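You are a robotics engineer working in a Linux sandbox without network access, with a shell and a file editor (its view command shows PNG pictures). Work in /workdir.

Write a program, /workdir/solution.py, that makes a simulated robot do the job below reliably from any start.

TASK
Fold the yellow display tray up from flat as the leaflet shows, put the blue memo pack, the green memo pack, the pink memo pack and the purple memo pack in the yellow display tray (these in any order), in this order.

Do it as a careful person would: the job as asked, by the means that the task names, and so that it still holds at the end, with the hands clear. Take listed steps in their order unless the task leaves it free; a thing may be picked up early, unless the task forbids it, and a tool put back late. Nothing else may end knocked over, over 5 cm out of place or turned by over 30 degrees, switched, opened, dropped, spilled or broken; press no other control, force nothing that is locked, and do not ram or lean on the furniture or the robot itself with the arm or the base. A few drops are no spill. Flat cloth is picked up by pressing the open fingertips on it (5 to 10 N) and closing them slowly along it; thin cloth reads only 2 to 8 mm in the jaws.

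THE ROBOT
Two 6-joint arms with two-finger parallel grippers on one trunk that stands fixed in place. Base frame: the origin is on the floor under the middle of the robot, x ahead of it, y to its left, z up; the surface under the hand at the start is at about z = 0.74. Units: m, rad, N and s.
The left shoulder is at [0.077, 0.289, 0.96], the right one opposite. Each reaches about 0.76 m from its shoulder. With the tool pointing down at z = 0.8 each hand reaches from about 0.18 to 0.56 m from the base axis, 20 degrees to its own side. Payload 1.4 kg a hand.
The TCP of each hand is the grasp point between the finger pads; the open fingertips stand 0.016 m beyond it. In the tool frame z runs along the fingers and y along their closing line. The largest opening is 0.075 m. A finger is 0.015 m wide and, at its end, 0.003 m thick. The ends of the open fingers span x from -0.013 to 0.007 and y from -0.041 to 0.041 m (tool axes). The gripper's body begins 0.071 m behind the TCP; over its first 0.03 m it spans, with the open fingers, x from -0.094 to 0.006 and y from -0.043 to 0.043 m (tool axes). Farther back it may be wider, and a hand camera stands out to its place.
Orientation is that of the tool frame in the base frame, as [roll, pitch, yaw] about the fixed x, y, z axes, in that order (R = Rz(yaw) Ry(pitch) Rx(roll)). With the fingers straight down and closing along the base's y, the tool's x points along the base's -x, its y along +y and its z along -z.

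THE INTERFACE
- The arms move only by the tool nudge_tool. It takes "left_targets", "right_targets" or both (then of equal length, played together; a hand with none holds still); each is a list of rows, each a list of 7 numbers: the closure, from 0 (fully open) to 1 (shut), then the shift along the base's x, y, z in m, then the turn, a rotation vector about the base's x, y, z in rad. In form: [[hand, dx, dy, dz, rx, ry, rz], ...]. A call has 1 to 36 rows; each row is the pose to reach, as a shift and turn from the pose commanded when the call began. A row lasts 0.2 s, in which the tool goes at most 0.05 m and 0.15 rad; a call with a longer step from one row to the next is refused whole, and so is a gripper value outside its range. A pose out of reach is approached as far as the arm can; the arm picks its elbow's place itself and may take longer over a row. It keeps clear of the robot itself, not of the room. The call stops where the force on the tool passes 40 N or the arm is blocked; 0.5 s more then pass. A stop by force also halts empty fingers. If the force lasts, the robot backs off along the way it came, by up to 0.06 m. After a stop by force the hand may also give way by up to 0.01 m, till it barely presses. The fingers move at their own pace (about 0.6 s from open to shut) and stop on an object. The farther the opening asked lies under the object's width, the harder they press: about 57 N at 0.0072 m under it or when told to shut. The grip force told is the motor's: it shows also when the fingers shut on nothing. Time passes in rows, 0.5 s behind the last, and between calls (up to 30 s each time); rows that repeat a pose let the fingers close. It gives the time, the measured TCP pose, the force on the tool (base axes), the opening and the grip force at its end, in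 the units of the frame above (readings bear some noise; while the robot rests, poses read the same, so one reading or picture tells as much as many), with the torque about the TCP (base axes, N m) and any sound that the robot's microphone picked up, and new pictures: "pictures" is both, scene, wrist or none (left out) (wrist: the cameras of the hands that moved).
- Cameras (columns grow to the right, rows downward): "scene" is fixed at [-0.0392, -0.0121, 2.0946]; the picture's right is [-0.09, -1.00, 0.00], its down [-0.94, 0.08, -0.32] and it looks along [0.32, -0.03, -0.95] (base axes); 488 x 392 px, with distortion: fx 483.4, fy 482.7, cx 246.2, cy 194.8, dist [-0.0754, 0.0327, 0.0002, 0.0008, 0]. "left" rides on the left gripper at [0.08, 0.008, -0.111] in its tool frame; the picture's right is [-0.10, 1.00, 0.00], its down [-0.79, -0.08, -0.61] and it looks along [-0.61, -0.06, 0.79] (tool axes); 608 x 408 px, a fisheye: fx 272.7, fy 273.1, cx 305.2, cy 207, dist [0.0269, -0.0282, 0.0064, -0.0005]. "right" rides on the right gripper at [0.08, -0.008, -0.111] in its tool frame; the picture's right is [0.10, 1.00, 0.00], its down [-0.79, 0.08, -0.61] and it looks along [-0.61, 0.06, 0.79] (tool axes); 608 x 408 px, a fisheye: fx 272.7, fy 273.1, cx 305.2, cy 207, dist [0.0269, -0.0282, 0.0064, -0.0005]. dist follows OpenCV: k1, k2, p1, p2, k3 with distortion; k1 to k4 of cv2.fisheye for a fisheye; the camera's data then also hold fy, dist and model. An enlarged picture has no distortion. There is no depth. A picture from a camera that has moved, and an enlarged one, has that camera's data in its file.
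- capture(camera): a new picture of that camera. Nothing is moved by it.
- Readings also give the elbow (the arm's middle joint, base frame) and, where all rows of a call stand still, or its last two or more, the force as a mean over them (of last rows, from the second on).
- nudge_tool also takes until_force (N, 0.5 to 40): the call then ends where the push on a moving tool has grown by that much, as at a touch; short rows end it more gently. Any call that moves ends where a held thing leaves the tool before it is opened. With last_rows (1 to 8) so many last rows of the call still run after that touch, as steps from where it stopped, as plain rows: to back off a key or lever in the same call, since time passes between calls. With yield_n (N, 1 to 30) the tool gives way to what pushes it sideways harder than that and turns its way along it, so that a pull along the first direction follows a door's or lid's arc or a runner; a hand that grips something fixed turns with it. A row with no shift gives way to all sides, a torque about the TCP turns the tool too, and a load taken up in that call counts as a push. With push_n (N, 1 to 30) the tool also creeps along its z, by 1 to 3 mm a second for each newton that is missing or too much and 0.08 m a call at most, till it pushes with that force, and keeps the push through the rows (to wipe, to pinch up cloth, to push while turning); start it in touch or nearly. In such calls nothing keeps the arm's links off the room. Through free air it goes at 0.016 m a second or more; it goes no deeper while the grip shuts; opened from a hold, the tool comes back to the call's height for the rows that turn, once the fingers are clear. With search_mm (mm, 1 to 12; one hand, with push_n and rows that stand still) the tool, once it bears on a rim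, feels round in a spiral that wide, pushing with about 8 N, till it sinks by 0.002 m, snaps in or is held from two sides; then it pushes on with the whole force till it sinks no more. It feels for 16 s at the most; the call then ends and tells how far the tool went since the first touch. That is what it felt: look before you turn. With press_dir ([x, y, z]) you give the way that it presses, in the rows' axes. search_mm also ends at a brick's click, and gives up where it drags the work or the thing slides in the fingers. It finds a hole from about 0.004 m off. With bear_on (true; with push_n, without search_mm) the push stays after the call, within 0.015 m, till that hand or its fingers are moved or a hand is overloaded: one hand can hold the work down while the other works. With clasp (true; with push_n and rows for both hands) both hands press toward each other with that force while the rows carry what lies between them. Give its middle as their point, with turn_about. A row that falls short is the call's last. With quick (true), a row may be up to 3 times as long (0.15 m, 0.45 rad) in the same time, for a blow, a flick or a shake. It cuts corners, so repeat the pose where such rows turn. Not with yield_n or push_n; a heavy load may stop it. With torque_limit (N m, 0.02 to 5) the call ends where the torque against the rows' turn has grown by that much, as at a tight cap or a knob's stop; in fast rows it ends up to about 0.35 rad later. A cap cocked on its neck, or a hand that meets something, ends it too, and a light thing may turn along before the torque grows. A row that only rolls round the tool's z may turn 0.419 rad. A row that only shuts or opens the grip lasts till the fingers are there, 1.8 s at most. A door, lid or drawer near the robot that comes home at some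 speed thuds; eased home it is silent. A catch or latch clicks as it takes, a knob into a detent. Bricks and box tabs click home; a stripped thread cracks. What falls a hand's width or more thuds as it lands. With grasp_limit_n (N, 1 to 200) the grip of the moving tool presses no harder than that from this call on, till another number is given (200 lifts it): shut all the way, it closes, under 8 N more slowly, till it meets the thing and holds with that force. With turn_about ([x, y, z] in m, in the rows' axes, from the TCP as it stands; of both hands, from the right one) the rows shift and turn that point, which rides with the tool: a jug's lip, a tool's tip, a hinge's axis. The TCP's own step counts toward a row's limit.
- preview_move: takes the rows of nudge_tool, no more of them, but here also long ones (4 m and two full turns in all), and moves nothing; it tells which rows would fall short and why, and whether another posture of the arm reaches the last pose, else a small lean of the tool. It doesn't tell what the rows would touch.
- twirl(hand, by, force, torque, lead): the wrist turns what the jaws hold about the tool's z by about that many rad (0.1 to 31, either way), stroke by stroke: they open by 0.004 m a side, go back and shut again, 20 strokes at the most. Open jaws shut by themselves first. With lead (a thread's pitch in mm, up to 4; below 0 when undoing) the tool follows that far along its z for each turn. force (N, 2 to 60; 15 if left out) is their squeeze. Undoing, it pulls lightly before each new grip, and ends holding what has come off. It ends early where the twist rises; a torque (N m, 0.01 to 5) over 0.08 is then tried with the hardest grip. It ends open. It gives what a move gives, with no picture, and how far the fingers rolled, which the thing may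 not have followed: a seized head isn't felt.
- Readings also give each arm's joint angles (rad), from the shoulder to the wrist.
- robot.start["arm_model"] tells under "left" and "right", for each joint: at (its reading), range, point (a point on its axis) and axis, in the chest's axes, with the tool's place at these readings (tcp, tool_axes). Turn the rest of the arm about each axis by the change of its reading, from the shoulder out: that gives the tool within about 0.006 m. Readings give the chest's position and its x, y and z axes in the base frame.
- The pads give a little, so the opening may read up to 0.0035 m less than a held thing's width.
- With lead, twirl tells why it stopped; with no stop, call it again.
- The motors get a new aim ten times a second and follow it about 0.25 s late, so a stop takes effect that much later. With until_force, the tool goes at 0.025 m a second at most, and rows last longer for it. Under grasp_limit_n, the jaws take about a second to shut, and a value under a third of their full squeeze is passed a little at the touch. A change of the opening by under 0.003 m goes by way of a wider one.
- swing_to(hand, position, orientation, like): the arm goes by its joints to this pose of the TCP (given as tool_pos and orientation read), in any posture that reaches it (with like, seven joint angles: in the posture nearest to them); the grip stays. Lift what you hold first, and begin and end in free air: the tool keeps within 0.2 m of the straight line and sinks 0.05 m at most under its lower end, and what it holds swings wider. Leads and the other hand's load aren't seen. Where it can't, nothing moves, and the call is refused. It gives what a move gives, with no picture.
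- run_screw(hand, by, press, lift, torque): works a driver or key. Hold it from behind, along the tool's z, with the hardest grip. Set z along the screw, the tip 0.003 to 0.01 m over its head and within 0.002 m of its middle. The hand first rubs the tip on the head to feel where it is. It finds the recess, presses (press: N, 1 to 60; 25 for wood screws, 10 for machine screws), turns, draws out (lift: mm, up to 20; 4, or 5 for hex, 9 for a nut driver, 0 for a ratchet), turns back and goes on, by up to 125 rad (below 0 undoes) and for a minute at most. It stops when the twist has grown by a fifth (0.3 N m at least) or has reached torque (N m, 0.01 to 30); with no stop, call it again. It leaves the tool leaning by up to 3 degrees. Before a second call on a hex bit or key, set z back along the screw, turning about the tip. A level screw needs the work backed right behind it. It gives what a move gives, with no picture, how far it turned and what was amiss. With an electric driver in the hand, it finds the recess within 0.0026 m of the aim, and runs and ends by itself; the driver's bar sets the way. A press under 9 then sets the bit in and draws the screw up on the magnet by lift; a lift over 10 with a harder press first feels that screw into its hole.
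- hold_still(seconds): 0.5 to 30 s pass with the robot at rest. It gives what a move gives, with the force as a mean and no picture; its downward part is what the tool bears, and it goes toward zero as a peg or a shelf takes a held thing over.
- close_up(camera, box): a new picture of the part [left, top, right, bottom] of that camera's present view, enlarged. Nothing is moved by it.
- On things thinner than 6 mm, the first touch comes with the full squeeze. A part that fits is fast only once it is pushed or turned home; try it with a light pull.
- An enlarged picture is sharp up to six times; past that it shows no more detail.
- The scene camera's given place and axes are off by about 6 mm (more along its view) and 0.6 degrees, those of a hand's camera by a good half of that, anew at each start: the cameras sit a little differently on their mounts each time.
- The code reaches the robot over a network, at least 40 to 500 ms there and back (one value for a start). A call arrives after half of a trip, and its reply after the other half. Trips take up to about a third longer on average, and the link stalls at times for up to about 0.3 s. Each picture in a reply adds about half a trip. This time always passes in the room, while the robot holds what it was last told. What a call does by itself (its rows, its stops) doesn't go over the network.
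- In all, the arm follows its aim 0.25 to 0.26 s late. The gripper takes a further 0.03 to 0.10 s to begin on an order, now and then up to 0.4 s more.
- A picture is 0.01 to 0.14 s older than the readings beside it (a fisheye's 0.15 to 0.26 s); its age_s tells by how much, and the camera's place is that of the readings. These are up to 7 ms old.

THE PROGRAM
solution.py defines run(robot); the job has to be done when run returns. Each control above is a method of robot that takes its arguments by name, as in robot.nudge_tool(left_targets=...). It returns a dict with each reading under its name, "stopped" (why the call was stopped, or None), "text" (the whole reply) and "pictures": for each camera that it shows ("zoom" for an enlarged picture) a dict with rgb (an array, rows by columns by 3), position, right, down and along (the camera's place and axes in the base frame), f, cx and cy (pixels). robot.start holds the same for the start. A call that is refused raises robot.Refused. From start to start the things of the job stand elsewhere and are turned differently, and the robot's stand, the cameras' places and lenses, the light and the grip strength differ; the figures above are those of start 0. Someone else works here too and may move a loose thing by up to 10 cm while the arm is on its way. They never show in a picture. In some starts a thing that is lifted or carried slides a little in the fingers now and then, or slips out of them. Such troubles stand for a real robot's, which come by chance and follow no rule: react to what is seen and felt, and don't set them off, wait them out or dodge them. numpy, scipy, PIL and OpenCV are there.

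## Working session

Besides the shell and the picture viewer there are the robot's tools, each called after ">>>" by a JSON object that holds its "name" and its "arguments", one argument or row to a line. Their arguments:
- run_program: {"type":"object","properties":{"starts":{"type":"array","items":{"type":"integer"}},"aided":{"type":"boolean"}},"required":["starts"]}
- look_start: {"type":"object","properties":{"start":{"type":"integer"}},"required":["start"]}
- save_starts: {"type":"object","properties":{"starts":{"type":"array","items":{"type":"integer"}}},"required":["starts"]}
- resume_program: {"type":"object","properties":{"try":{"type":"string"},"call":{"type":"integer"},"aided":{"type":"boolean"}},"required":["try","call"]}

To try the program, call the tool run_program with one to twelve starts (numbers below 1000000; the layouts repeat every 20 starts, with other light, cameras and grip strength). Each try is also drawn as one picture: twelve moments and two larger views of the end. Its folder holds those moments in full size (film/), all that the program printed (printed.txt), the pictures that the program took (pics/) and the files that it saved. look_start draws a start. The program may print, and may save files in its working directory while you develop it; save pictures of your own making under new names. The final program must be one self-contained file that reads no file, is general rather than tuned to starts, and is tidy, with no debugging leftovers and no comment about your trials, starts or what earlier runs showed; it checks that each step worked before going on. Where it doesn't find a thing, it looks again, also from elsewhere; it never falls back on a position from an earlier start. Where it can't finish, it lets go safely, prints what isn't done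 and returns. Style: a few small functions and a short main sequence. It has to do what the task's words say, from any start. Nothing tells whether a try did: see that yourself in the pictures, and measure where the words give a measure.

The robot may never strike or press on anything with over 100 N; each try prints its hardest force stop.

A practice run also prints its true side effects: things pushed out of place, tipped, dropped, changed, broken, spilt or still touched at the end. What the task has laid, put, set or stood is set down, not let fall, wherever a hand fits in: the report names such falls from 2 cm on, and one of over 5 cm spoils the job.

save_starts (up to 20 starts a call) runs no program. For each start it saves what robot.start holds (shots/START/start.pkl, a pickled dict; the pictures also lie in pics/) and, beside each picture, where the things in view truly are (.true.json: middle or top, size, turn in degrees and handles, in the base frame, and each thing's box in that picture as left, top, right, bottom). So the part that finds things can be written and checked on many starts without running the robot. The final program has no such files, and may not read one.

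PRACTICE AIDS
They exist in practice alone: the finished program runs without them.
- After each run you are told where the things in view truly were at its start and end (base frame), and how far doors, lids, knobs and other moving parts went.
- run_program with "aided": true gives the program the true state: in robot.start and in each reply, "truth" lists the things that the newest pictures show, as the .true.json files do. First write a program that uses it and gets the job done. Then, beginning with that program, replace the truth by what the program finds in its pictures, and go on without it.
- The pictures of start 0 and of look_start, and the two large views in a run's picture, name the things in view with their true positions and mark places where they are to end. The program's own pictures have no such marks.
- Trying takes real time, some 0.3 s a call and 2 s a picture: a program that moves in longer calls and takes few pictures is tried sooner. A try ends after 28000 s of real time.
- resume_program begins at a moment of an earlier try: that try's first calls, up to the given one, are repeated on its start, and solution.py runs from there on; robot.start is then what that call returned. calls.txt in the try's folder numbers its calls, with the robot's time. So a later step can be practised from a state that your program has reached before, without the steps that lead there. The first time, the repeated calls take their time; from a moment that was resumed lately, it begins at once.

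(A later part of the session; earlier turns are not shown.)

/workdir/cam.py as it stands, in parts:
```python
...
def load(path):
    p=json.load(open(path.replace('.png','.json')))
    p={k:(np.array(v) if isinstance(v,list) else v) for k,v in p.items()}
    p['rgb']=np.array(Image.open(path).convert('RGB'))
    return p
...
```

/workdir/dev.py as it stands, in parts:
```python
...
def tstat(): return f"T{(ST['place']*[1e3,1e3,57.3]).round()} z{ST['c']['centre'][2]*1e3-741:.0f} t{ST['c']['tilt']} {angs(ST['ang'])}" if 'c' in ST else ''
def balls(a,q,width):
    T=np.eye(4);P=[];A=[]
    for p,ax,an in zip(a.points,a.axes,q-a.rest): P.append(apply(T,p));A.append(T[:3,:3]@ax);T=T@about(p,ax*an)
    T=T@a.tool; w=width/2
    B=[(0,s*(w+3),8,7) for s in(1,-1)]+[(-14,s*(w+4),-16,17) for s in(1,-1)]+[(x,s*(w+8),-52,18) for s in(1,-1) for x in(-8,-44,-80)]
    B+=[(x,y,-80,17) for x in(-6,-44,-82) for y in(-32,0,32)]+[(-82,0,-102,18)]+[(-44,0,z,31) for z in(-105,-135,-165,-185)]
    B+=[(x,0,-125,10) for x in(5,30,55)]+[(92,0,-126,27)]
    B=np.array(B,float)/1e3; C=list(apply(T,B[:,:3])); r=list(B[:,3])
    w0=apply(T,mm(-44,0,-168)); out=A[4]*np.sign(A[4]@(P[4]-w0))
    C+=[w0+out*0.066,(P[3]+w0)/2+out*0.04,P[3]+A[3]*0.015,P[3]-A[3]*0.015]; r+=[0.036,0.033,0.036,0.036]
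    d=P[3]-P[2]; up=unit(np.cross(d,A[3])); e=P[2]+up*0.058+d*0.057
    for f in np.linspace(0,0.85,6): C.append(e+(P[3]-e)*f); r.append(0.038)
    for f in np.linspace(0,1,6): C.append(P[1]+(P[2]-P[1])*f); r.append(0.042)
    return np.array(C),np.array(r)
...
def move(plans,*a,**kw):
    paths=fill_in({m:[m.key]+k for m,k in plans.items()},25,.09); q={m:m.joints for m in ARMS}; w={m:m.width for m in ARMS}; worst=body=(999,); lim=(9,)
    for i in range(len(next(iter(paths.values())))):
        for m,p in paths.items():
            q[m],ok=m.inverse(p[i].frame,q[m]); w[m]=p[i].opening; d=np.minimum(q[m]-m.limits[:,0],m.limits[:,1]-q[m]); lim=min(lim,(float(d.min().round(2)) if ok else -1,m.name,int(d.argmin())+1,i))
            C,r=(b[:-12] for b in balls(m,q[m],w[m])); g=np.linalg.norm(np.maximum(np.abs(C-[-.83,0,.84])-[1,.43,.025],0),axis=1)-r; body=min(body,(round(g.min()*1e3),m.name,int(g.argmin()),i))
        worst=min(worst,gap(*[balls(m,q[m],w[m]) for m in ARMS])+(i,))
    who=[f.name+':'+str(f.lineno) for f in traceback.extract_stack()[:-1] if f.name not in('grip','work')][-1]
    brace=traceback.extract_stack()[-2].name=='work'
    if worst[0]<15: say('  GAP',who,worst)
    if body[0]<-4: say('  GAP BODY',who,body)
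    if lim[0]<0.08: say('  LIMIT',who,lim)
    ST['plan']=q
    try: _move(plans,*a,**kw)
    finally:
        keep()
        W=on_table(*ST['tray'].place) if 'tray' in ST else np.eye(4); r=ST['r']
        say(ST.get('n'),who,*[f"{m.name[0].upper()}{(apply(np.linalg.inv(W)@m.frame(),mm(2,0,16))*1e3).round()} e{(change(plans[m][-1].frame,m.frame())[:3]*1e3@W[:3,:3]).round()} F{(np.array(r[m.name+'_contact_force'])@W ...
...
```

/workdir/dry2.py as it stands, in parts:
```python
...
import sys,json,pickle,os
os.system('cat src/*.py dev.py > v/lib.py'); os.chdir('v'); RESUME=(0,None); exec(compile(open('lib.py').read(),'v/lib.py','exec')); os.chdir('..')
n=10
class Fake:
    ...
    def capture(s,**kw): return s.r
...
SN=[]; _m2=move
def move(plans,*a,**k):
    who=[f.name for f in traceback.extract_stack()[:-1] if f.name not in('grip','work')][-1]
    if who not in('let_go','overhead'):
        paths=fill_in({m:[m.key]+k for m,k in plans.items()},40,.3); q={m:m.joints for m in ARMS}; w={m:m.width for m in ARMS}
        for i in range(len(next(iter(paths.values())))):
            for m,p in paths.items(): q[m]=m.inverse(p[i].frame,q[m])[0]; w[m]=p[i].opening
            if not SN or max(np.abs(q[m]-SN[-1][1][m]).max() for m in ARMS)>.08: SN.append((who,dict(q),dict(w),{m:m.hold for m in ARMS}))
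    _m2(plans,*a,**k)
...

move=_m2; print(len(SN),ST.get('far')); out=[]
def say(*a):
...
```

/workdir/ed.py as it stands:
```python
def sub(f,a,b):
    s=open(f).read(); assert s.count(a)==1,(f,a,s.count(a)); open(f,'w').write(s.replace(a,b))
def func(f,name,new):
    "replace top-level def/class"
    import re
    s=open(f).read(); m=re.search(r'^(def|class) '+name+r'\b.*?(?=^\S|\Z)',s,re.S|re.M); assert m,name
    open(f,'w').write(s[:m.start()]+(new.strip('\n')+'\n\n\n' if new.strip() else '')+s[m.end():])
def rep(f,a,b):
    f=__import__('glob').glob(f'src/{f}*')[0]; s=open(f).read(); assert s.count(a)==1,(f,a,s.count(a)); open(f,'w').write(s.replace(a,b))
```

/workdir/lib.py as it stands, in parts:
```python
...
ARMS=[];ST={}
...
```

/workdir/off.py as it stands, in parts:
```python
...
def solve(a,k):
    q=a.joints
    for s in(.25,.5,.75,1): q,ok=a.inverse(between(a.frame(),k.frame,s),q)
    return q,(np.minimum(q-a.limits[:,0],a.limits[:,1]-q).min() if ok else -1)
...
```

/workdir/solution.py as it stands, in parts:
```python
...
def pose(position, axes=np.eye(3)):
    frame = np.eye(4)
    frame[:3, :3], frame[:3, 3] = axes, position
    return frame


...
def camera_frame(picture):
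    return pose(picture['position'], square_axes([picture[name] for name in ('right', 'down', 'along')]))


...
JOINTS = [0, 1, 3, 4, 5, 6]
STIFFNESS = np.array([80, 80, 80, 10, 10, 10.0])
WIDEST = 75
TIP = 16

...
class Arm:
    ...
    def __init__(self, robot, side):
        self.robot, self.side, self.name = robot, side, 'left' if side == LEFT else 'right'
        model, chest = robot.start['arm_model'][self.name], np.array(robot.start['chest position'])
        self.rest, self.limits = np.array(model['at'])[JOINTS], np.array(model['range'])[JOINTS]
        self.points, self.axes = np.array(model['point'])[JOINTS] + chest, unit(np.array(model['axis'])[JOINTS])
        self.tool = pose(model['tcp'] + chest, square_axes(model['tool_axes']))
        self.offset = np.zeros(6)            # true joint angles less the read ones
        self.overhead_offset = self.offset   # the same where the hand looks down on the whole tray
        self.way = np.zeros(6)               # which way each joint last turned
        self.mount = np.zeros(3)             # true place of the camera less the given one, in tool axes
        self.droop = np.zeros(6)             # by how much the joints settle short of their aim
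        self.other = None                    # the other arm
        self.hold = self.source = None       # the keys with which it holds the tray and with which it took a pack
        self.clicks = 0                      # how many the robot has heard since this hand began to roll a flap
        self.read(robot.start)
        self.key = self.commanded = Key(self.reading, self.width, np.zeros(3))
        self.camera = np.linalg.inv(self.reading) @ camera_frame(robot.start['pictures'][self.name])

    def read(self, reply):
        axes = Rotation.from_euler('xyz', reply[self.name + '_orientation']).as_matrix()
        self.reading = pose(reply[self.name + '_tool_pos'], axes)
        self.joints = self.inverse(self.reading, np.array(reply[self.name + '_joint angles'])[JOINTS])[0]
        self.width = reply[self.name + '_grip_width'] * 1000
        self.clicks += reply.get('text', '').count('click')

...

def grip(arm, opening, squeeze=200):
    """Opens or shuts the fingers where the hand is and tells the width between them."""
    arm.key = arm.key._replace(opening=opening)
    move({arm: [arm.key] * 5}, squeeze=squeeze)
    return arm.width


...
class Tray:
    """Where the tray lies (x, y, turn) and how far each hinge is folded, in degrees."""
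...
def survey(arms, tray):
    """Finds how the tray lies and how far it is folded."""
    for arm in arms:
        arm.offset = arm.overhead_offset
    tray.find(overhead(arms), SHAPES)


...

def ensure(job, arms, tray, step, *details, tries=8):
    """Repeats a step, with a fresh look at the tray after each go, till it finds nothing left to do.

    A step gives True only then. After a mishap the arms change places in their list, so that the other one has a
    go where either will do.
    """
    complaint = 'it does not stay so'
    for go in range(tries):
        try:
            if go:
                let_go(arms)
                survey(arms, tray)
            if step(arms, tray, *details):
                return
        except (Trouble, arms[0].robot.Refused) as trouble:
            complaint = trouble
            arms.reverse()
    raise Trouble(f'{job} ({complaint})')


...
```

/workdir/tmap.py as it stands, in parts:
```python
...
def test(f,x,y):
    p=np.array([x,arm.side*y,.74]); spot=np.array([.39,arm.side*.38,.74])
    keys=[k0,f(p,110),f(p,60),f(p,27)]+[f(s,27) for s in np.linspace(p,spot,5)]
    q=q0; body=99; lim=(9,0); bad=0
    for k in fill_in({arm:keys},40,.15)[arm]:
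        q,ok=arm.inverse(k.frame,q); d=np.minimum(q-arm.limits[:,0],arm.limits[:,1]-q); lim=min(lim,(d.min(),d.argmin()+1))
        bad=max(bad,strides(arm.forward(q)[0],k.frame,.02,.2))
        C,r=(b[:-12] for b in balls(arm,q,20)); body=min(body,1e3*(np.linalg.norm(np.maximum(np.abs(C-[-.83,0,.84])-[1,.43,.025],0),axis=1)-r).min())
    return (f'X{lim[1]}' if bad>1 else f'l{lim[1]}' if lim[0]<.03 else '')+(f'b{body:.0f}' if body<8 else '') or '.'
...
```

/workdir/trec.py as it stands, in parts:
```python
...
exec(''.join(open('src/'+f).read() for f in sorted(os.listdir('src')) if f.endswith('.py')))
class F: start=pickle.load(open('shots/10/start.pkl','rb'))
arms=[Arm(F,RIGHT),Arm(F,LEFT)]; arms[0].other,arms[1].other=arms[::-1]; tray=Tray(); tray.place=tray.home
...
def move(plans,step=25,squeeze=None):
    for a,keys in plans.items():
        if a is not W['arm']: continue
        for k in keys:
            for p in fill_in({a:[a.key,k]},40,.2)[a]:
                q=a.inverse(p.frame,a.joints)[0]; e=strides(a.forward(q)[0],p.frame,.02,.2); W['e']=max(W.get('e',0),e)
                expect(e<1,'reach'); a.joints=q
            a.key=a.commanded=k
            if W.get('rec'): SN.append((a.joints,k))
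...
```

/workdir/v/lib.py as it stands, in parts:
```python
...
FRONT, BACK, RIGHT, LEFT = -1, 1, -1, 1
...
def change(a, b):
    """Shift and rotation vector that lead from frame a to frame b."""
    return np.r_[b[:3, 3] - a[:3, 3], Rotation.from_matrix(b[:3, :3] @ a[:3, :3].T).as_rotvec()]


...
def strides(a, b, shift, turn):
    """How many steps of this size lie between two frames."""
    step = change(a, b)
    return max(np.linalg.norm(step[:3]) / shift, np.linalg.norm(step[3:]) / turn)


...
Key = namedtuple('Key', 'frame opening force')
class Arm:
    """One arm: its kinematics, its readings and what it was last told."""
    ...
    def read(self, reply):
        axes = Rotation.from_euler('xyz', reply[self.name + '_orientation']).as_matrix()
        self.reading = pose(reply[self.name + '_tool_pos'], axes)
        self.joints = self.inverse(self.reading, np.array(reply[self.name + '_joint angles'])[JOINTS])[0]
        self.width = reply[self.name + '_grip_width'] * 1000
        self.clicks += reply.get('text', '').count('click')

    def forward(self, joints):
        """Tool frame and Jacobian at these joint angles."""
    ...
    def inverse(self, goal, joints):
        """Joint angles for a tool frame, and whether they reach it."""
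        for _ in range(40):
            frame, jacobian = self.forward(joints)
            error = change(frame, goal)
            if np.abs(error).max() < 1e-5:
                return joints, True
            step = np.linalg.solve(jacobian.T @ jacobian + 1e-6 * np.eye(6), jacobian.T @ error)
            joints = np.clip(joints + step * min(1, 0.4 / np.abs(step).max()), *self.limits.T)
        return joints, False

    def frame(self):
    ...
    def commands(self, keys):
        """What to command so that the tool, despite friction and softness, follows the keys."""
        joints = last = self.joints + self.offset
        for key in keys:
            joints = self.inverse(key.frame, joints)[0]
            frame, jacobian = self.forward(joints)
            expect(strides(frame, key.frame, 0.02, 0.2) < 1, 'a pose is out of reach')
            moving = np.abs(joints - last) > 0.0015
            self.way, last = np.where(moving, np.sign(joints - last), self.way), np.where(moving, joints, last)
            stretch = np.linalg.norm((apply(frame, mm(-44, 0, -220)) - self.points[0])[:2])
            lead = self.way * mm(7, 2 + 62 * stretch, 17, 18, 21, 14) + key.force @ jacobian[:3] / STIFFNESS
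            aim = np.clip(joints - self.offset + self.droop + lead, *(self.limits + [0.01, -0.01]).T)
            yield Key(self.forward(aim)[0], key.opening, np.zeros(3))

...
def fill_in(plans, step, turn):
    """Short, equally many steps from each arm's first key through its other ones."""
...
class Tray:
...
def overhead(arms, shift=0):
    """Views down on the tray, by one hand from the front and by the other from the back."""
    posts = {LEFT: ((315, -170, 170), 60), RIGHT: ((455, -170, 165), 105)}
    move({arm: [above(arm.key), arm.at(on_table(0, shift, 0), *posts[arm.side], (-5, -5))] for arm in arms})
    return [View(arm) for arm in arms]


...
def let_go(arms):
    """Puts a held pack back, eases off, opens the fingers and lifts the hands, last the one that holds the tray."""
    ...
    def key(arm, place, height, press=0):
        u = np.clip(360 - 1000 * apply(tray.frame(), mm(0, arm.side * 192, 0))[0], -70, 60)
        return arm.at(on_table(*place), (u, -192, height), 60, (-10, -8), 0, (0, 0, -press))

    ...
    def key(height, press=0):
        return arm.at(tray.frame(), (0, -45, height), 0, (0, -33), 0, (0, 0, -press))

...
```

```bash
cd /workdir && grep -n "inverse(" src/*.py && python3 - <<'E'
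s=open('dry2.py').read()
s=s[:s.index('move=_m2; print')]
s+='''
pickle.dump([(who,[q[m] for m in ARMS],[w[m] for m in ARMS]) for who,q,w,h in SN],open(f'v/sn{sys.argv[1]}_{sys.argv[2]}.pkl','wb')); print(len(SN))
'''
open('dry3.py','w').write(s)
E
(timeout 200 python3 dry3.py 0.345 1; timeout 200 python3 dry3.py 0.39 -1; timeout 200 python3 dry3.py 0.36 2)
cat > trec2.py <<'E'
"offline: the way back from disturbed fold poses"
import sys,pickle,os,glob
D=sys.argv[1]
exec(''.join(open(D+'/'+f).read() for f in sorted(os.listdir(D)) if f.endswith('.py')))
class F: start=pickle.load(open('shots/10/start.pkl','rb'))
arms=[Arm(F,LEFT),Arm(F,RIGHT)]; arms[0].other,arms[1].other=arms[::-1]
rng=np.random.default_rng(0); W={}
def move(plans,step=25,squeeze=None):
    for a,keys in plans.items():
        for p in fill_in({a:[a.key]+keys},40,.15)[a]:
            q=a.inverse(p.frame,a.joints); q=q[0] if isinstance(q,tuple) else q; e=change(a.forward(q)[0],p.frame)
            W['e']=np.maximum(W['e'],[np.linalg.norm(e[:3])*1e3,np.linalg.norm(e[3:]),np.abs(q-a.joints).max()]); a.joints=q
        a.key=a.commanded=keys[-1]
def View(a): pass
R={}
for f in glob.glob('v/sn*.pkl'):
    for who,Q,w in pickle.load(open(f,'rb')):
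        for a,q,o in zip(arms,Q,w): a.joints=np.clip(q+rng.normal(size=6)*[.03,.03,.03,.1,.1,.1],*a.limits.T); a.width=o; a.key=a.commanded=Key(a.frame(),o,np.zeros(3))
        W['e']=np.zeros(3); let_go(arms); overhead(arms); R.setdefault(who,[]).append(W['e'])
for k,v in R.items(): v=np.array(v); print(k,len(v),v.max(0).round(2),((v[:,0]>20)|(v[:,1]>.2)).sum())
E
PYTHONPATH=. python3 - <<'E'
from ed import rep
import re,glob
rep('2','''        """Joint angles for a tool frame, and whether they reach it."""
        for _ in range(40):
            frame, jacobian = self.forward(joints)
            error = change(frame, goal)
            if np.abs(error).max() < 1e-5:
                return joints, True
            step = np.linalg.solve(jacobian.T @ jacobian + 1e-6 * np.eye(6), jacobian.T @ error)
            joints = np.clip(joints + step * min(1, 0.4 / np.abs(step).max()), *self.limits.T)
        return joints, False
''','''        """Joint angles for a tool frame. At a joint's limit the tool's turn gives way rather than its place."""
        weights = np.repeat([1, 0.05], 3)
        for _ in range(40):
            frame, jacobian = self.forward(joints)
            error, jacobian = weights * change(frame, goal), weights[:, None] * jacobian
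            jacobian *= np.clip(joints + error @ jacobian, *self.limits.T) != joints
            step = np.linalg.solve(jacobian.T @ jacobian + (1e-8 + error @ error) * np.eye(6), error @ jacobian)
            if np.abs(step).max() < 1e-5:
                break
            joints = np.clip(joints + step, *self.limits.T)
        return joints
''')
for f in glob.glob('src/*.py'):
    s=open(f).read(); t=re.sub(r'(\.inverse\(.*\))\[0\]',r'\1',s); open(f,'w').write(t)
rep('2',"strides(frame, key.frame, 0.02, 0.2) < 1","strides(frame, key.frame, 0.02, 0.6) < 1")
E
grep -n "inverse(" src/*.py; (timeout 500 python3 trec2.py old/src076 > v/o1 &  timeout 500 python3 trec2.py src > v/o2; wait); paste v/o1 v/o2
```

```text
src/2_arm.py:35:        self.joints = self.inverse(self.reading, np.array(reply[self.name + '_joint angles'])[JOINTS])[0]
src/2_arm.py:49:    def inverse(self, goal, joints):
src/2_arm.py:68:            joints = self.inverse(key.frame, joints)[0]
src/2_arm.py:114:            miss = arm.inverse(arm.key.frame, arm.joints)[0] - arm.joints - arm.offset
src/3_tray.py:11:        arm.joints = arm.inverse(camera_frame(self.lens) @ np.linalg.inv(arm.camera), arm.joints)[0]
294
311
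171
src/2_arm.py:35:        self.joints = self.inverse(self.reading, np.array(reply[self.name + '_joint angles'])[JOINTS])
src/2_arm.py:49:    def inverse(self, goal, joints):
src/2_arm.py:70:            joints = self.inverse(key.frame, joints)
src/2_arm.py:116:            miss = arm.inverse(arm.key.frame, arm.joints) - arm.joints - arm.offset
src/3_tray.py:11:        arm.joints = arm.inverse(camera_frame(self.lens) @ np.linalg.inv(arm.camera), arm.joints)
hold_floor 20 [0.01 0.   0.19] 0	hold_floor 20 [0.   0.   0.19] 0
lift_wall 82 [42.53  0.18  0.37] 2	lift_wall 82 [1.34 0.14 0.37] 0
bend_wall 37 [0.01 0.   0.31] 0	bend_wall 37 [0.   0.   0.31] 0
crank 14 [0.01 0.   0.17] 0	crank 14 [0.   0.   0.17] 0
hold_wall 96 [3.09 0.01 0.23] 0	hold_wall 96 [0.15 0.01 0.23] 0
fold_ear 186 [0.01 0.   0.34] 0	fold_ear 186 [0.   0.   0.34] 0
raise_flap 86 [0.01 0.   0.22] 0	raise_flap 86 [0.   0.   0.22] 0
end_closed 22 [0.01 0.   0.19] 0	end_closed 22 [0.   0.   0.18] 0
roll_flap 52 [0.01 0.   0.17] 0	roll_flap 52 [0.   0.   0.17] 0
lock_flap 10 [0.01 0.   0.17] 0	lock_flap 10 [0.   0.   0.17] 0
slide_blank 108 [0.01 0.   0.24] 0	slide_blank 108 [0.   0.   0.24] 0
hands_found 63 [0.01 0.   0.16] 0	hands_found 63 [0.   0.   0.16] 0
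```

```bash
cd /workdir && PYTHONPATH=. python3 - <<'E'
from ed import rep
rep('2','''        self.camera = np.linalg.inv(self.reading) @ camera_frame(robot.start['pictures'][self.name])
''','''        self.camera = np.linalg.inv(self.reading) @ camera_frame(robot.start['pictures'][self.name])
        self.first_pose = [list(robot.start[self.name + part]) for part in POSE_READINGS]
''')
rep('2','''WIDEST = 75
''','''POSE_READINGS = ('_tool_pos', '_orientation', '_joint angles')
WIDEST = 75
''')
rep('2','''        axes = Rotation.from_euler('xyz', reply[self.name + '_orientation']).as_matrix()
        self.reading = pose(reply[self.name + '_tool_pos'], axes)
        self.joints = self.inverse(self.reading, np.array(reply[self.name + '_joint angles'])[JOINTS])
''','''        position, orientation, joints = (reply[self.name + part] for part in POSE_READINGS)
        self.reading = pose(position, Rotation.from_euler('xyz', orientation).as_matrix())
        self.joints = self.inverse(self.reading, np.array(joints)[JOINTS])
''')
rep('2','''def grip(arm, opening''','''def swing_back(arm):
    """Takes a hand back to where it began, by its joints."""
    position, orientation, joints = arm.first_pose
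    arm.read(arm.robot.swing_to(hand=arm.name, position=position, orientation=orientation, like=joints))
    arm.key = arm.commanded = arm.commanded._replace(frame=arm.reading)


def grip(arm, opening''')
rep('7','''def ensure(job''','''def start_afresh(arms, tray):
    """Lets go and looks at the tray. Hands that twice find no straight way up swing back first."""
    for _ in range(2):
        with suppress(Trouble, arms[0].robot.Refused):
            let_go(arms)
            return survey(arms, tray)
    for arm in arms:
        swing_back(arm)
    survey(arms, tray)


def ensure(job''')
rep('7','''                let_go(arms)
                survey(arms, tray)
            if step''','''                start_afresh(arms, tray)
            if step''')
import re
s=open('dev.py').read()
s=s.replace("q[m],ok=m.inverse(p[i].frame,q[m])","q[m],ok=ik(m,p[i].frame,q[m])").replace("def balls(","def ik(a,f,q): q=a.inverse(f,q); return q,np.abs(change(a.forward(q)[0],f)).max()<1e-3\ndef balls(",1); open('dev.py','w').write(s)
s=open('off.py').read(); open('off.py','w').write(s.replace("q,ok=a.inverse(","q,ok=ik(a,"))
s=open('tmap.py').read(); open('tmap.py','w').write(s.replace("q,ok=arm.inverse(","q,ok=ik(arm,").replace("arm.joints)[0]","arm.joints)"))
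s=open('trec.py').read(); open('trec.py','w').write(s.replace("a.inverse(p.frame,a.joints)[0]","a.inverse(p.frame,a.joints)"))
for f in('dry2.py','dry3.py'): s=open(f).read(); open(f,'w').write(s.replace("q[m])[0]","q[m])"))
E
timeout 200 python3 trec.py 1 600 | tail -5; timeout 200 python3 dry.py 0.36 1
cat > v/ts.py <<'E'
def run(robot):
    class P:
        Refused=robot.Refused
        start=dict(robot.start,pictures={c:robot.capture(camera=c)['pictures'][c] for c in('left','right')})
        def __getattr__(s,n): return getattr(robot,n)
    arms=[Arm(P(),RIGHT),Arm(P(),LEFT)]; arms[0].other,arms[1].other=arms[::-1]; tray=Tray()
    arms[0].first_pose=[[0.3587, -0.165, 0.9506],[-3.134, 0.002, -3.133],[0.379, 0.377, 0.0, 1.492, 1.274, 1.578, 0.37]]
    arms[1].first_pose=[[0.3219, 0.0997, 0.9506],[-3.133, 0.018, 3.133],[0.581, 0.346, 0.0, 1.532, 1.244, 1.573, 0.572]]
    if SWING:
        for a in arms: swing_back(a); print(a.reading[:3,3].round(3),a.joints.round(2))
    else: let_go(arms)
    overhead(arms); print([a.reading[:3,3].round(3) for a in arms])
E
(cat src/*.py v/ts.py; echo SWING=0) > solution.py
```

```text
[[-2.58309 -1.53589  0.03491 -1.53589  0.03491 -2.05949]
 [ 3.01942  2.05949  3.05433  1.53589  3.10669  2.05949]]
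0 600
dry ok 
```

>>> {"name": "resume_program", "arguments": {
  "try": "076_start319",
  "call": 69
}}

```text
start 319: the program ran to its end; ended at 182 s after 7 calls; force stops 0; side effects: none; picture: runs/078_start319/film.png
truly, at the start (base frame, m): yellow display tray middle [0.382, -0.085, 0.741], turned -86.0 degrees; blue memo pack middle [0.282, 0.224, 0.754], turned 19.0 degrees; yellow display tray inside top [0.386, -0.085, 0.743], turned -86.0 degrees; green memo pack middle [0.382, 0.372, 0.754], turned 137.0 degrees; pink memo pack middle [0.294, -0.392, 0.754], turned -37.0 degrees; purple memo pack middle [0.451, -0.398, 0.754], turned 109.0 degrees; yellow display tray left front ear middle [0.249, 0.066, 0.741], turned to 0.0 degrees (shut 90.0, open 0.0); yellow display tray left outer wall middle [0.372, 0.057, 0.741], turned to 0.0 degrees (shut 90.0, open 0.0); yellow display tray left wall top middle [0.37, 0.084, 0.741], turned to 0.0 degrees (shut 90.0, open 0.0); yellow display tray left inner wall middle [0.368, 0.111, 0.741], turned to 0.0 degrees (shut 90.0, open 0.0); yellow display tray right outer wall middle [0.392, -0.227, 0.741], turned to 0.0 degrees (shut 90.0, open 0.0); yellow display tray right front ear middle [0.272, -0.253, 0.741], turned to 0.0 degrees (shut 90.0, open 0.0); yellow display tray right wall top middle [0.394, -0.255, 0.741], turned to 0.0 degrees (shut 90.0, open 0.0); yellow display tray right inner wall middle [0.396, -0.282, 0.741], turned to 0.0 degrees (shut 90.0, open 0.0); yellow display tray front wall middle [0.259, -0.094, 0.741], turned to 0.0 degrees (shut 90.0, open 0.0); yellow display tray right back ear middle [0.515, -0.236, 0.741], turned to 0.0 degrees (shut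 90.0, open 0.0)
truly, at the end (base frame, m): yellow display tray middle [0.384, -0.007, 0.741], turned -89.0 degrees; yellow display tray inside top [0.388, -0.007, 0.743], turned -89.0 degrees; green memo pack middle [0.415, 0.396, 0.754], turned 104.0 degrees; pink memo pack middle [0.294, -0.392, 0.754], turned -37.0 degrees; purple memo pack middle [0.451, -0.398, 0.754], turned 109.0 degrees; yellow display tray right back ear middle [0.509, -0.165, 0.742], turned to 0.0 degrees (shut 90.0, open 0.0); yellow display tray right wall top middle [0.387, -0.177, 0.742], turned to -0.4 degrees (shut 90.0, open 0.0); yellow display tray right inner wall middle [0.388, -0.204, 0.742], turned to 0.3 degrees (shut 90.0, open 0.0); yellow display tray right outer wall middle [0.387, -0.149, 0.742], turned to 0.1 degrees (shut 90.0, open 0.0); yellow display tray left front ear middle [0.26, 0.151, 0.743], turned to 0.2 degrees (shut 90.0, open 0.0); yellow display tray left inner wall middle [0.381, 0.19, 0.742], turned to 0.1 degrees (shut 90.0, open 0.0); yellow display tray left wall top middle [0.382, 0.163, 0.742], turned to -0.1 degrees (shut 90.0, open 0.0); yellow display tray left outer wall middle [0.382, 0.135, 0.742], turned to 0.5 degrees (shut 90.0, open 0.0); yellow display tray back wall middle [0.507, -0.005, 0.742], turned to 0.1 degrees (shut 90.0, open 0.0); yellow display tray right front ear middle [0.265, -0.169, 0.743], turned to -0.2 degrees (shut 90.0, open 0.0); yellow display tray left back ear middle [0.503, 0.155, 0.742], turned to 0.3 degrees (shut 90.0, open 0.0)
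truly, parts that move: yellow display tray left front ear turns from 90 (shut) to 0 (open) degrees: 0 at the start, 0 to 0.2 on the way, 0.2 at the end; yellow display tray left outer wall turns from 90 (shut) to 0 (open) degrees: 0 at the start, 0 to 0.5 on the way, 0.5 at the end; yellow display tray left wall top turns from 90 (shut) to 0 (open) degrees: 0 at the start, -0.1 to 0 on the way, -0.1 at the end; yellow display tray left inner wall turns from 90 (shut) to 0 (open) degrees: 0 at the start, 0 to 0.1 on the way, 0.1 at the end; yellow display tray right outer wall turns from 90 (shut) to 0 (open) degrees: 0 at the start, 0 to 0.1 on the way, 0.1 at the end; yellow display tray right front ear turns from 90 (shut) to 0 (open) degrees: 0 at the start, -0.2 to 0 on the way, -0.2 at the end; yellow display tray right wall top turns from 90 (shut) to 0 (open) degrees: 0 at the start, -0.4 to 0 on the way, -0.4 at the end; yellow display tray right inner wall turns from 90 (shut) to 0 (open) degrees: 0 at the start, 0 to 0.3 on the way, 0.3 at the end
[array([ 0.452, -0.175,  0.926]), array([0.322, 0.173, 0.939])]
```

```bash
cd /workdir && ls && cat build.sh && wc -l src/*.py && cat src/2_arm.py
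```

```text
__pycache__
ba.py
build.sh
c.sh
cam.py
cls.py
coll.py
dev.py
dry.py
dry2.py
dry3.py
e.py
ed.py
ends.py
exp.py
exp_fold.py
exp_wall.py
fit0.py
fr.py
kin.py
lib.py
mont.py
off.py
old
pics
pics.py
reach.py
rect.py
runs
shots
show.sh
solution.py
src
start0
sum.sh
t1.py
t2.py
tab.py
tfind.py
tm.py
tm0.py
tm2.py
tm3.py
tm4.py
tm5.py
tm6.py
tmap.py
top.py
tops.sh
trec.py
trec2.py
try.py
v
# sh build.sh | final | RUN CALL (embeds the program state of that moment for resume_program)
if [ "$1" = final ]; then cat src/*.py > solution.py; else (cat src/*.py dev.py exp.py; [ -n "$1" ] && cat try.py; echo 'run=devrun(run)'
if [ -n "$1" ]; then python3 -c "
import pickle,glob
S=pickle.load(open(sorted(glob.glob('runs/$1*'))[0]+'/states.pkl','rb')); print('RESUME=',($2,S[max(n for n in S if n<=$2)]))"; else echo 'RESUME=(0,None)'; fi) > solution.py; fi
   97 src/1_geom.py
  161 src/2_arm.py
  304 src/3_tray.py
  242 src/5_fold.py
  218 src/6_packs.py
  153 src/7_main.py
 1175 total
# ---------------------------------------------------------------- moving the soft arms

JOINTS = [0, 1, 3, 4, 5, 6]
STIFFNESS = np.array([80, 80, 80, 10, 10, 10.0])
POSE_READINGS = ('_tool_pos', '_orientation', '_joint angles')
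WIDEST = 75
TIP = 16

Key = namedtuple('Key', 'frame opening force')


class Arm:
    """One arm: its kinematics, its readings and what it was last told."""

    def __init__(self, robot, side):
        self.robot, self.side, self.name = robot, side, 'left' if side == LEFT else 'right'
        model, chest = robot.start['arm_model'][self.name], np.array(robot.start['chest position'])
        self.rest, self.limits = np.array(model['at'])[JOINTS], np.array(model['range'])[JOINTS]
        self.points, self.axes = np.array(model['point'])[JOINTS] + chest, unit(np.array(model['axis'])[JOINTS])
        self.tool = pose(model['tcp'] + chest, square_axes(model['tool_axes']))
        self.offset = np.zeros(6)            # true joint angles less the read ones
        self.overhead_offset = self.offset   # the same where the hand looks down on the whole tray
        self.way = np.zeros(6)               # which way each joint last turned
        self.mount = np.zeros(3)             # true place of the camera less the given one, in tool axes
        self.droop = np.zeros(6)             # by how much the joints settle short of their aim
        self.other = None                    # the other arm
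        self.hold = self.source = None       # the keys with which it holds the tray and with which it took a pack
        self.clicks = 0                      # how many the robot has heard since this hand began to roll a flap
        self.read(robot.start)
        self.key = self.commanded = Key(self.reading, self.width, np.zeros(3))
        self.camera = np.linalg.inv(self.reading) @ camera_frame(robot.start['pictures'][self.name])
        self.first_pose = [list(robot.start[self.name + part]) for part in POSE_READINGS]

    def read(self, reply):
        position, orientation, joints = (reply[self.name + part] for part in POSE_READINGS)
        self.reading = pose(position, Rotation.from_euler('xyz', orientation).as_matrix())
        self.joints = self.inverse(self.reading, np.array(joints)[JOINTS])
        self.width = reply[self.name + '_grip_width'] * 1000
        self.clicks += reply.get('text', '').count('click')

    def forward(self, joints):
        """Tool frame and Jacobian at these joint angles."""
        frame, points, axes = np.eye(4), [], []
        for point, axis, angle in zip(self.points, self.axes, joints - self.rest):
            points.append(apply(frame, point))
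            axes.append(frame[:3, :3] @ axis)
            frame = frame @ about(point, axis * angle)
        frame = frame @ self.tool
        return frame, np.hstack([np.cross(axes, frame[:3, 3] - points), axes]).T

    def inverse(self, goal, joints):
        """Joint angles for a tool frame. At a joint's limit the tool's turn gives way rather than its place."""
        weights = np.repeat([1, 0.05], 3)
        for _ in range(40):
            frame, jacobian = self.forward(joints)
            error, jacobian = weights * change(frame, goal), weights[:, None] * jacobian
            jacobian *= np.clip(joints + error @ jacobian, *self.limits.T) != joints
            step = np.linalg.solve(jacobian.T @ jacobian + (1e-8 + error @ error) * np.eye(6), error @ jacobian)
            if np.abs(step).max() < 1e-5:
                break
            joints = np.clip(joints + step, *self.limits.T)
        return joints

    def frame(self):
        """Where the tool truly is."""
        return self.forward(self.joints + self.offset)[0]

    def commands(self, keys):
        """What to command so that the tool, despite friction and softness, follows the keys."""
        joints = last = self.joints + self.offset
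        for key in keys:
            joints = self.inverse(key.frame, joints)
            frame, jacobian = self.forward(joints)
            expect(strides(frame, key.frame, 0.02, 0.6) < 1, 'a pose is out of reach')
            moving = np.abs(joints - last) > 0.0015
            self.way, last = np.where(moving, np.sign(joints - last), self.way), np.where(moving, joints, last)
            stretch = np.linalg.norm((apply(frame, mm(-44, 0, -220)) - self.points[0])[:2])
            lead = self.way * mm(7, 2 + 62 * stretch, 17, 18, 21, 14) + key.force @ jacobian[:3] / STIFFNESS
            aim = np.clip(joints - self.offset + self.droop + lead, *(self.limits + [0.01, -0.01]).T)
            yield Key(self.forward(aim)[0], key.opening, np.zeros(3))

    def at(self, frame, place, yaw=0, lean=(0, 0), opening=0, force=(0, 0, 0), pad=0):
        """The key that puts the fingertips at a place in a frame.

        All is told as for the right hand and mirrored for the left one. lean tips the hand's body toward +u and
        +v; pad (1 or -1) means the tip of the finger on that side of the tool's y instead of the middle.
        """
        flip = np.array([1, -self.side, 1])
        axes = rot(np.radians([self.side * lean[1], lean[0], 0])) @ rot(UP * np.radians(-self.side * yaw)) @ DOWN
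        tool = pose(mm(*place) * flip - axes @ (mm(2, pad * opening / 2, TIP) * flip), axes)
        return Key(frame @ tool, opening, frame[:3, :3] @ (force * flip))


def fill_in(plans, step, turn):
    """Short, equally many steps from each arm's first key through its other ones."""
    paths = {arm: keys[:1] for arm, keys in plans.items()}
    for keys in list(zip(*plans.values()))[1:]:
        pairs = [(paths[arm][-1], key) for arm, key in zip(plans, keys)]
        count = 1 + int(max(max(strides(a.frame, b.frame, step / 1000, turn), np.linalg.norm(b.force - a.force) / 3,
                                abs(b.opening - a.opening) / 2 / step) for a, b in pairs))
        for path, (a, b) in zip(paths.values(), pairs):
            path += [Key(between(a.frame, b.frame, s), a.opening + (b.opening - a.opening) * s,
                         a.force + (b.force - a.force) * s) for s in np.arange(1, count + 1) / count]
    return {arm: path[1:] for arm, path in paths.items()}


def move(plans, step=25, squeeze=None):
    """Takes one or both arms through their keys, step mm a row: 15 or more in free air. squeeze limits the grip."""
    paths = fill_in({arm: [arm.key] + keys + keys[-1:] * 2 for arm, keys in plans.items()}, step, 0.09)
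    aims, jolts = {arm: list(arm.commands(path)) for arm, path in paths.items()}, 0
    while all(aims.values()):
        aims, jolted = play(aims, squeeze)
        jolts += bool(jolted)
        expect(jolts < 3 and (step < 15 or jolted not in plans), 'a hand ran into something')
    for arm in plans:
        arm.key = plans[arm][-1]
        if step >= 15:
            miss = arm.inverse(arm.key.frame, arm.joints) - arm.joints - arm.offset
            arm.droop = arm.droop + 0.25 * miss.clip(-0.04, 0.04)


def play(aims, squeeze):
    """Sends as many aims as one call takes. Gives back the rest, and the arm that a jolt has stopped, if any."""
    aims = fill_in({arm: [arm.commanded] + keys for arm, keys in aims.items()}, 48, 0.125)
    call = {'grasp_limit_n': squeeze} if squeeze else {}
    for arm, keys in aims.items():
        call[arm.name + '_targets'] = [[float(np.clip(1 - key.opening / WIDEST, 0, 1))]
                                       + change(arm.commanded.frame, key.frame).tolist() for key in keys[:36]]
    reply = arm.robot.nudge_tool(**call)
    arm.read(reply)
    arm.other.read(reply)
    if reply['stopped']:
        aims.setdefault(arm.other, [arm.other.commanded] * len(keys))
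    halt = re.search(r'(?:stopped in|the arm can:) row (\d+)', reply['text'])
    played = max(int(halt[1]), 1) if halt else len(keys[:36])
    for arm, keys in aims.items():
        astray = reply['stopped'] or f'{arm.name} hand out of reach' in reply['text']
        arm.commanded = keys[played - 1]._replace(frame=arm.reading) if astray else keys[played - 1]
    if 'left the tool' in reply['text']:
        expect(not any(arm.source and arm.width < 45 for arm in aims), 'the pack slipped out')
    if 'left the tool' in reply['text'] or not (halt or reply['stopped']):
        return {arm: keys[played:] for arm, keys in aims.items()}, None
    jolted = [arm for arm in aims if f'{arm.name} hand): the force' in reply['text']]
    expect(jolted, reply['stopped'] or 'a pose was out of reach')
    return {arm: keys[max(played - 2, 0):] for arm, keys in aims.items()}, jolted[0]


def swing_back(arm):
    """Takes a hand back to where it began, by its joints."""
    position, orientation, joints = arm.first_pose
    arm.read(arm.robot.swing_to(hand=arm.name, position=position, orientation=orientation, like=joints))
    arm.key = arm.commanded = arm.commanded._replace(frame=arm.reading)


def grip(arm, opening, squeeze=200):
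    """Opens or shuts the fingers where the hand is and tells the width between them."""
    arm.key = arm.key._replace(opening=opening)
    move({arm: [arm.key] * 5}, squeeze=squeeze)
    return arm.width
```

```bash
cd /workdir && cat v/ts.py && cat src/7_main.py && cat src/1_geom.py
```

```text
def run(robot):
    class P:
        Refused=robot.Refused
        start=dict(robot.start,pictures={c:robot.capture(camera=c)['pictures'][c] for c in('left','right')})
        def __getattr__(s,n): return getattr(robot,n)
    arms=[Arm(P(),RIGHT),Arm(P(),LEFT)]; arms[0].other,arms[1].other=arms[::-1]; tray=Tray()
    arms[0].first_pose=[[0.3587, -0.165, 0.9506],[-3.134, 0.002, -3.133],[0.379, 0.377, 0.0, 1.492, 1.274, 1.578, 0.37]]
    arms[1].first_pose=[[0.3219, 0.0997, 0.9506],[-3.133, 0.018, 3.133],[0.581, 0.346, 0.0, 1.532, 1.244, 1.573, 0.572]]
    if SWING:
        for a in arms: swing_back(a); print(a.reading[:3,3].round(3),a.joints.round(2))
    else: let_go(arms)
    overhead(arms); print([a.reading[:3,3].round(3) for a in arms])
# ---------------------------------------------------------------- the job

def start_afresh(arms, tray):
    """Lets go and looks at the tray. Hands that twice find no straight way up swing back first."""
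    for _ in range(2):
        with suppress(Trouble, arms[0].robot.Refused):
            let_go(arms)
            return survey(arms, tray)
    for arm in arms:
        swing_back(arm)
    survey(arms, tray)


def ensure(job, arms, tray, step, *details, tries=8):
    """Repeats a step, with a fresh look at the tray after each go, till it finds nothing left to do.

    A step gives True only then. After a mishap the arms change places in their list, so that the other one has a
    go where either will do.
    """
    complaint = 'it does not stay so'
    for go in range(tries):
        try:
            if go:
                start_afresh(arms, tray)
            if step(arms, tray, *details):
                return
        except (Trouble, arms[0].robot.Refused) as trouble:
            complaint = trouble
            arms.reverse()
    raise Trouble(f'{job} ({complaint})')


def worker(arms, end):
    return next(arm for arm in arms if arm.side == end)


def slack_wall(tray):
    """The long wall that needs holding up: the back one, unless the front one leans out farther."""
    return min((BACK, FRONT), key=lambda wall: min(tray.angles['wall', wall], 72))


def blank_found(arms, tray):
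    for shift in (0, 0.08, -0.08):
        views = overhead(arms, shift)
        tray.angles = dict.fromkeys(HINGES, 0.0)
        tray.find(views, [])
        if all(map(tray.shows_in, views)):
            return True
    raise Trouble('it is not in sight')


def hands_found(arms, tray):
    """Measures against the flat blank where the cameras sit on the hands and where these truly are overhead."""
    move({arm: [arm.at(tray.frame(), (-25, -115, 50), 0, (-8, -15), WIDEST)] * 3 for arm in arms})
    for arm in arms:
        find_mount(View(arm))
    tray.find(overhead(arms), [])
    for arm in arms:
        arm.overhead_offset = arm.offset
    tray.home[0] = np.clip(apply(tray.frame(), RIM)[:, 0].min() + 0.16, 0.36, 0.375)
    return True


def blank_ready(arms, tray):
    """Slides a pack out of the way or the blank to its home, if need be."""
    packs, views = find_packs(arms)
    for colour, frame in sorted(packs.items(), key=lambda item: -abs(item[1][1, 3])):
        if in_the_way(frame[:3, 3], tray):
            arm = arm_for(arms, frame)
            return slide_pack(arm, packs, colour, free_spot(arm, tray, packs, colour, views))
    return (np.abs(tray.place - tray.home) < [0.012, 0.02, 0.06]).all() or slide_blank(arms, tray)


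def walls_up(arms, tray):
    angles = {wall: tray.angles['wall', wall] for wall in (FRONT, BACK)}
    low = [wall for wall, angle in angles.items() if angle < 47 or max(angles.values()) < 75]
    if low and blank_ready(arms, tray):
        hold_floor(arms[1], tray)
        for wall in low:
            if angles[wall] < 15:
                lift_wall(arms[0], tray, wall)
            bend_wall(arms[0], tray, wall)
    return not low


def ears_in(arms, tray, end):
    out = [wall for wall in (FRONT, BACK) if tray.angles['ear', wall, end] < 60]
    arm = worker(arms, end)
    if out:
        hold_wall(arm.other, tray, slack_wall(tray))
    for wall in out:
        fold_ear(arm, tray, wall)
    return not out


def flap_up(arms, tray, end):
    if tray.angles['outer', end] > 33:
        return True
    arm, wall = worker(arms, end), slack_wall(tray)
    hold_wall(arm.other, tray, wall, lean=7)
    raise_flap(arm, tray, wall)


def end_closed(arms, tray, end):
    arm, upright = worker(arms, end), tray.angles['outer', end] > 75
    if upright and end in tray.locked:
        return True
    hold_wall(arm.other, tray, slack_wall(tray))
    move({arm: [at_end(arm, tray, 8, 125, 60)]})
    look(arm, tray)
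    if not upright:
        roll_flap(arm, tray)
    lock_flap(arm, tray)


def packs_in(arms, tray):
    """Lays a pack in the tray, also one that has slipped into it, or brings one to where it can be taken."""
    packs, views = find_packs(arms)
    hands = {colour: arm_for(arms, frame) for colour, frame in packs.items()}
    outside = [colour for colour, frame in packs.items() if not in_tray(frame, tray)]
    for colour, arm in hands.items():
        if colour not in tray.laid and in_tray(packs[colour], tray, 35):
            tray.laid[colour] = False
            return push_in(arm, tray, packs[colour])
    for colour in sorted(packs, key=outside.count):
        if (colour in outside or not tray.laid[colour]) and graspable(hands[colour], tray, packs, colour):
            pick_pack(hands[colour], packs, colour)
            return lay_pack(hands[colour], tray, packs, colour)
    for colour in outside:
        return slide_pack(hands[colour], packs, colour, free_spot(hands[colour], tray, packs, colour, views))
    expect(len(packs) == len(COVERS), 'a pack is not to be found')
    return True


def run(robot):
    arms = [Arm(robot, RIGHT), Arm(robot, LEFT)]
    arms[0].other, arms[1].other = arms[::-1]
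    tray = Tray()
    try:
        ensure('find the blank', arms, tray, blank_found)
        ensure('measure the hands against the blank', arms, tray, hands_found)
        ensure('fold the long walls up', arms, tray, walls_up, tries=20)
        for end in (RIGHT, LEFT):
            ensure('fold the ears in', arms, tray, ears_in, end)
        for end in (LEFT, RIGHT):
            ensure('raise the end walls', arms, tray, flap_up, end)
        for end in (LEFT, RIGHT):
            ensure('roll the end walls over and lock them', arms, tray, end_closed, end)
        ensure('put the packs in the tray', arms, tray, packs_in, tries=24)
    except Trouble as trouble:
        with suppress(Trouble, robot.Refused):
            let_go(arms)
        print('Not done, nor what comes after it:', trouble)
"""Folds the display tray up from its flat blank and puts the four memo packs in it.

Tray axes: u runs from the front wall to the back wall, v to the left, z up from the table.
Places on the tray are given in mm and degrees, everything else in m and rad.
"""
import re
from collections import namedtuple
from contextlib import suppress

import cv2
import numpy as np
from scipy.ndimage import map_coordinates
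from scipy.spatial.transform import Rotation

TABLE = 0.74
DOWN = np.diag([-1.0, 1.0, -1.0])
UP = np.array([0.0, 0.0, 1.0])
FRONT, BACK, RIGHT, LEFT = -1, 1, -1, 1


class Trouble(Exception):
    """A step did not go as planned."""


def expect(condition, complaint):
    if not condition:
        raise Trouble(complaint)


# ---------------------------------------------------------------- geometry

def mm(*values):
    return np.array(values, float) / 1000


def rot(vector):
    return cv2.Rodrigues(np.array(vector, float))[0]


def pose(position, axes=np.eye(3)):
    frame = np.eye(4)
    frame[:3, :3], frame[:3, 3] = axes, position
    return frame


def on_table(x, y, turn):
    return pose([x, y, TABLE], rot(UP * turn))


BASE = on_table(0, 0, 0)


def about(point, vector):
    """The turn by a rotation vector about a point."""
    axes = rot(vector)
    return pose(point - axes @ point, axes)


def apply(frame, points):
    return points @ frame[:3, :3].T + frame[:3, 3]


def change(a, b):
    """Shift and rotation vector that lead from frame a to frame b."""
    return np.r_[b[:3, 3] - a[:3, 3], Rotation.from_matrix(b[:3, :3] @ a[:3, :3].T).as_rotvec()]


def between(a, b, share):
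    """The tool frame part of the way from a to b, turning the way round that the wrist can go."""
    start, end = (np.r_[frame[:3, 3], Rotation.from_matrix(frame[:3, :3] @ DOWN).as_euler('zyx')] for frame in (a, b))
    state = start + (end - start) * share
    return pose(state[:3], Rotation.from_euler('zyx', state[3:]).as_matrix() @ DOWN)


def strides(a, b, shift, turn):
    """How many steps of this size lie between two frames."""
    step = change(a, b)
    return max(np.linalg.norm(step[:3]) / shift, np.linalg.norm(step[3:]) / turn)


def unit(vectors):
    return vectors / (np.linalg.norm(vectors, axis=-1, keepdims=True) + 1e-12)


def cos_sin(degrees):
    return np.cos(np.radians(degrees)), np.sin(np.radians(degrees))


def square_axes(columns):
    left, _, right = np.linalg.svd(np.array(columns, float).T)
    return left @ right


def camera_frame(picture):
    return pose(picture['position'], square_axes([picture[name] for name in ('right', 'down', 'along')]))
```

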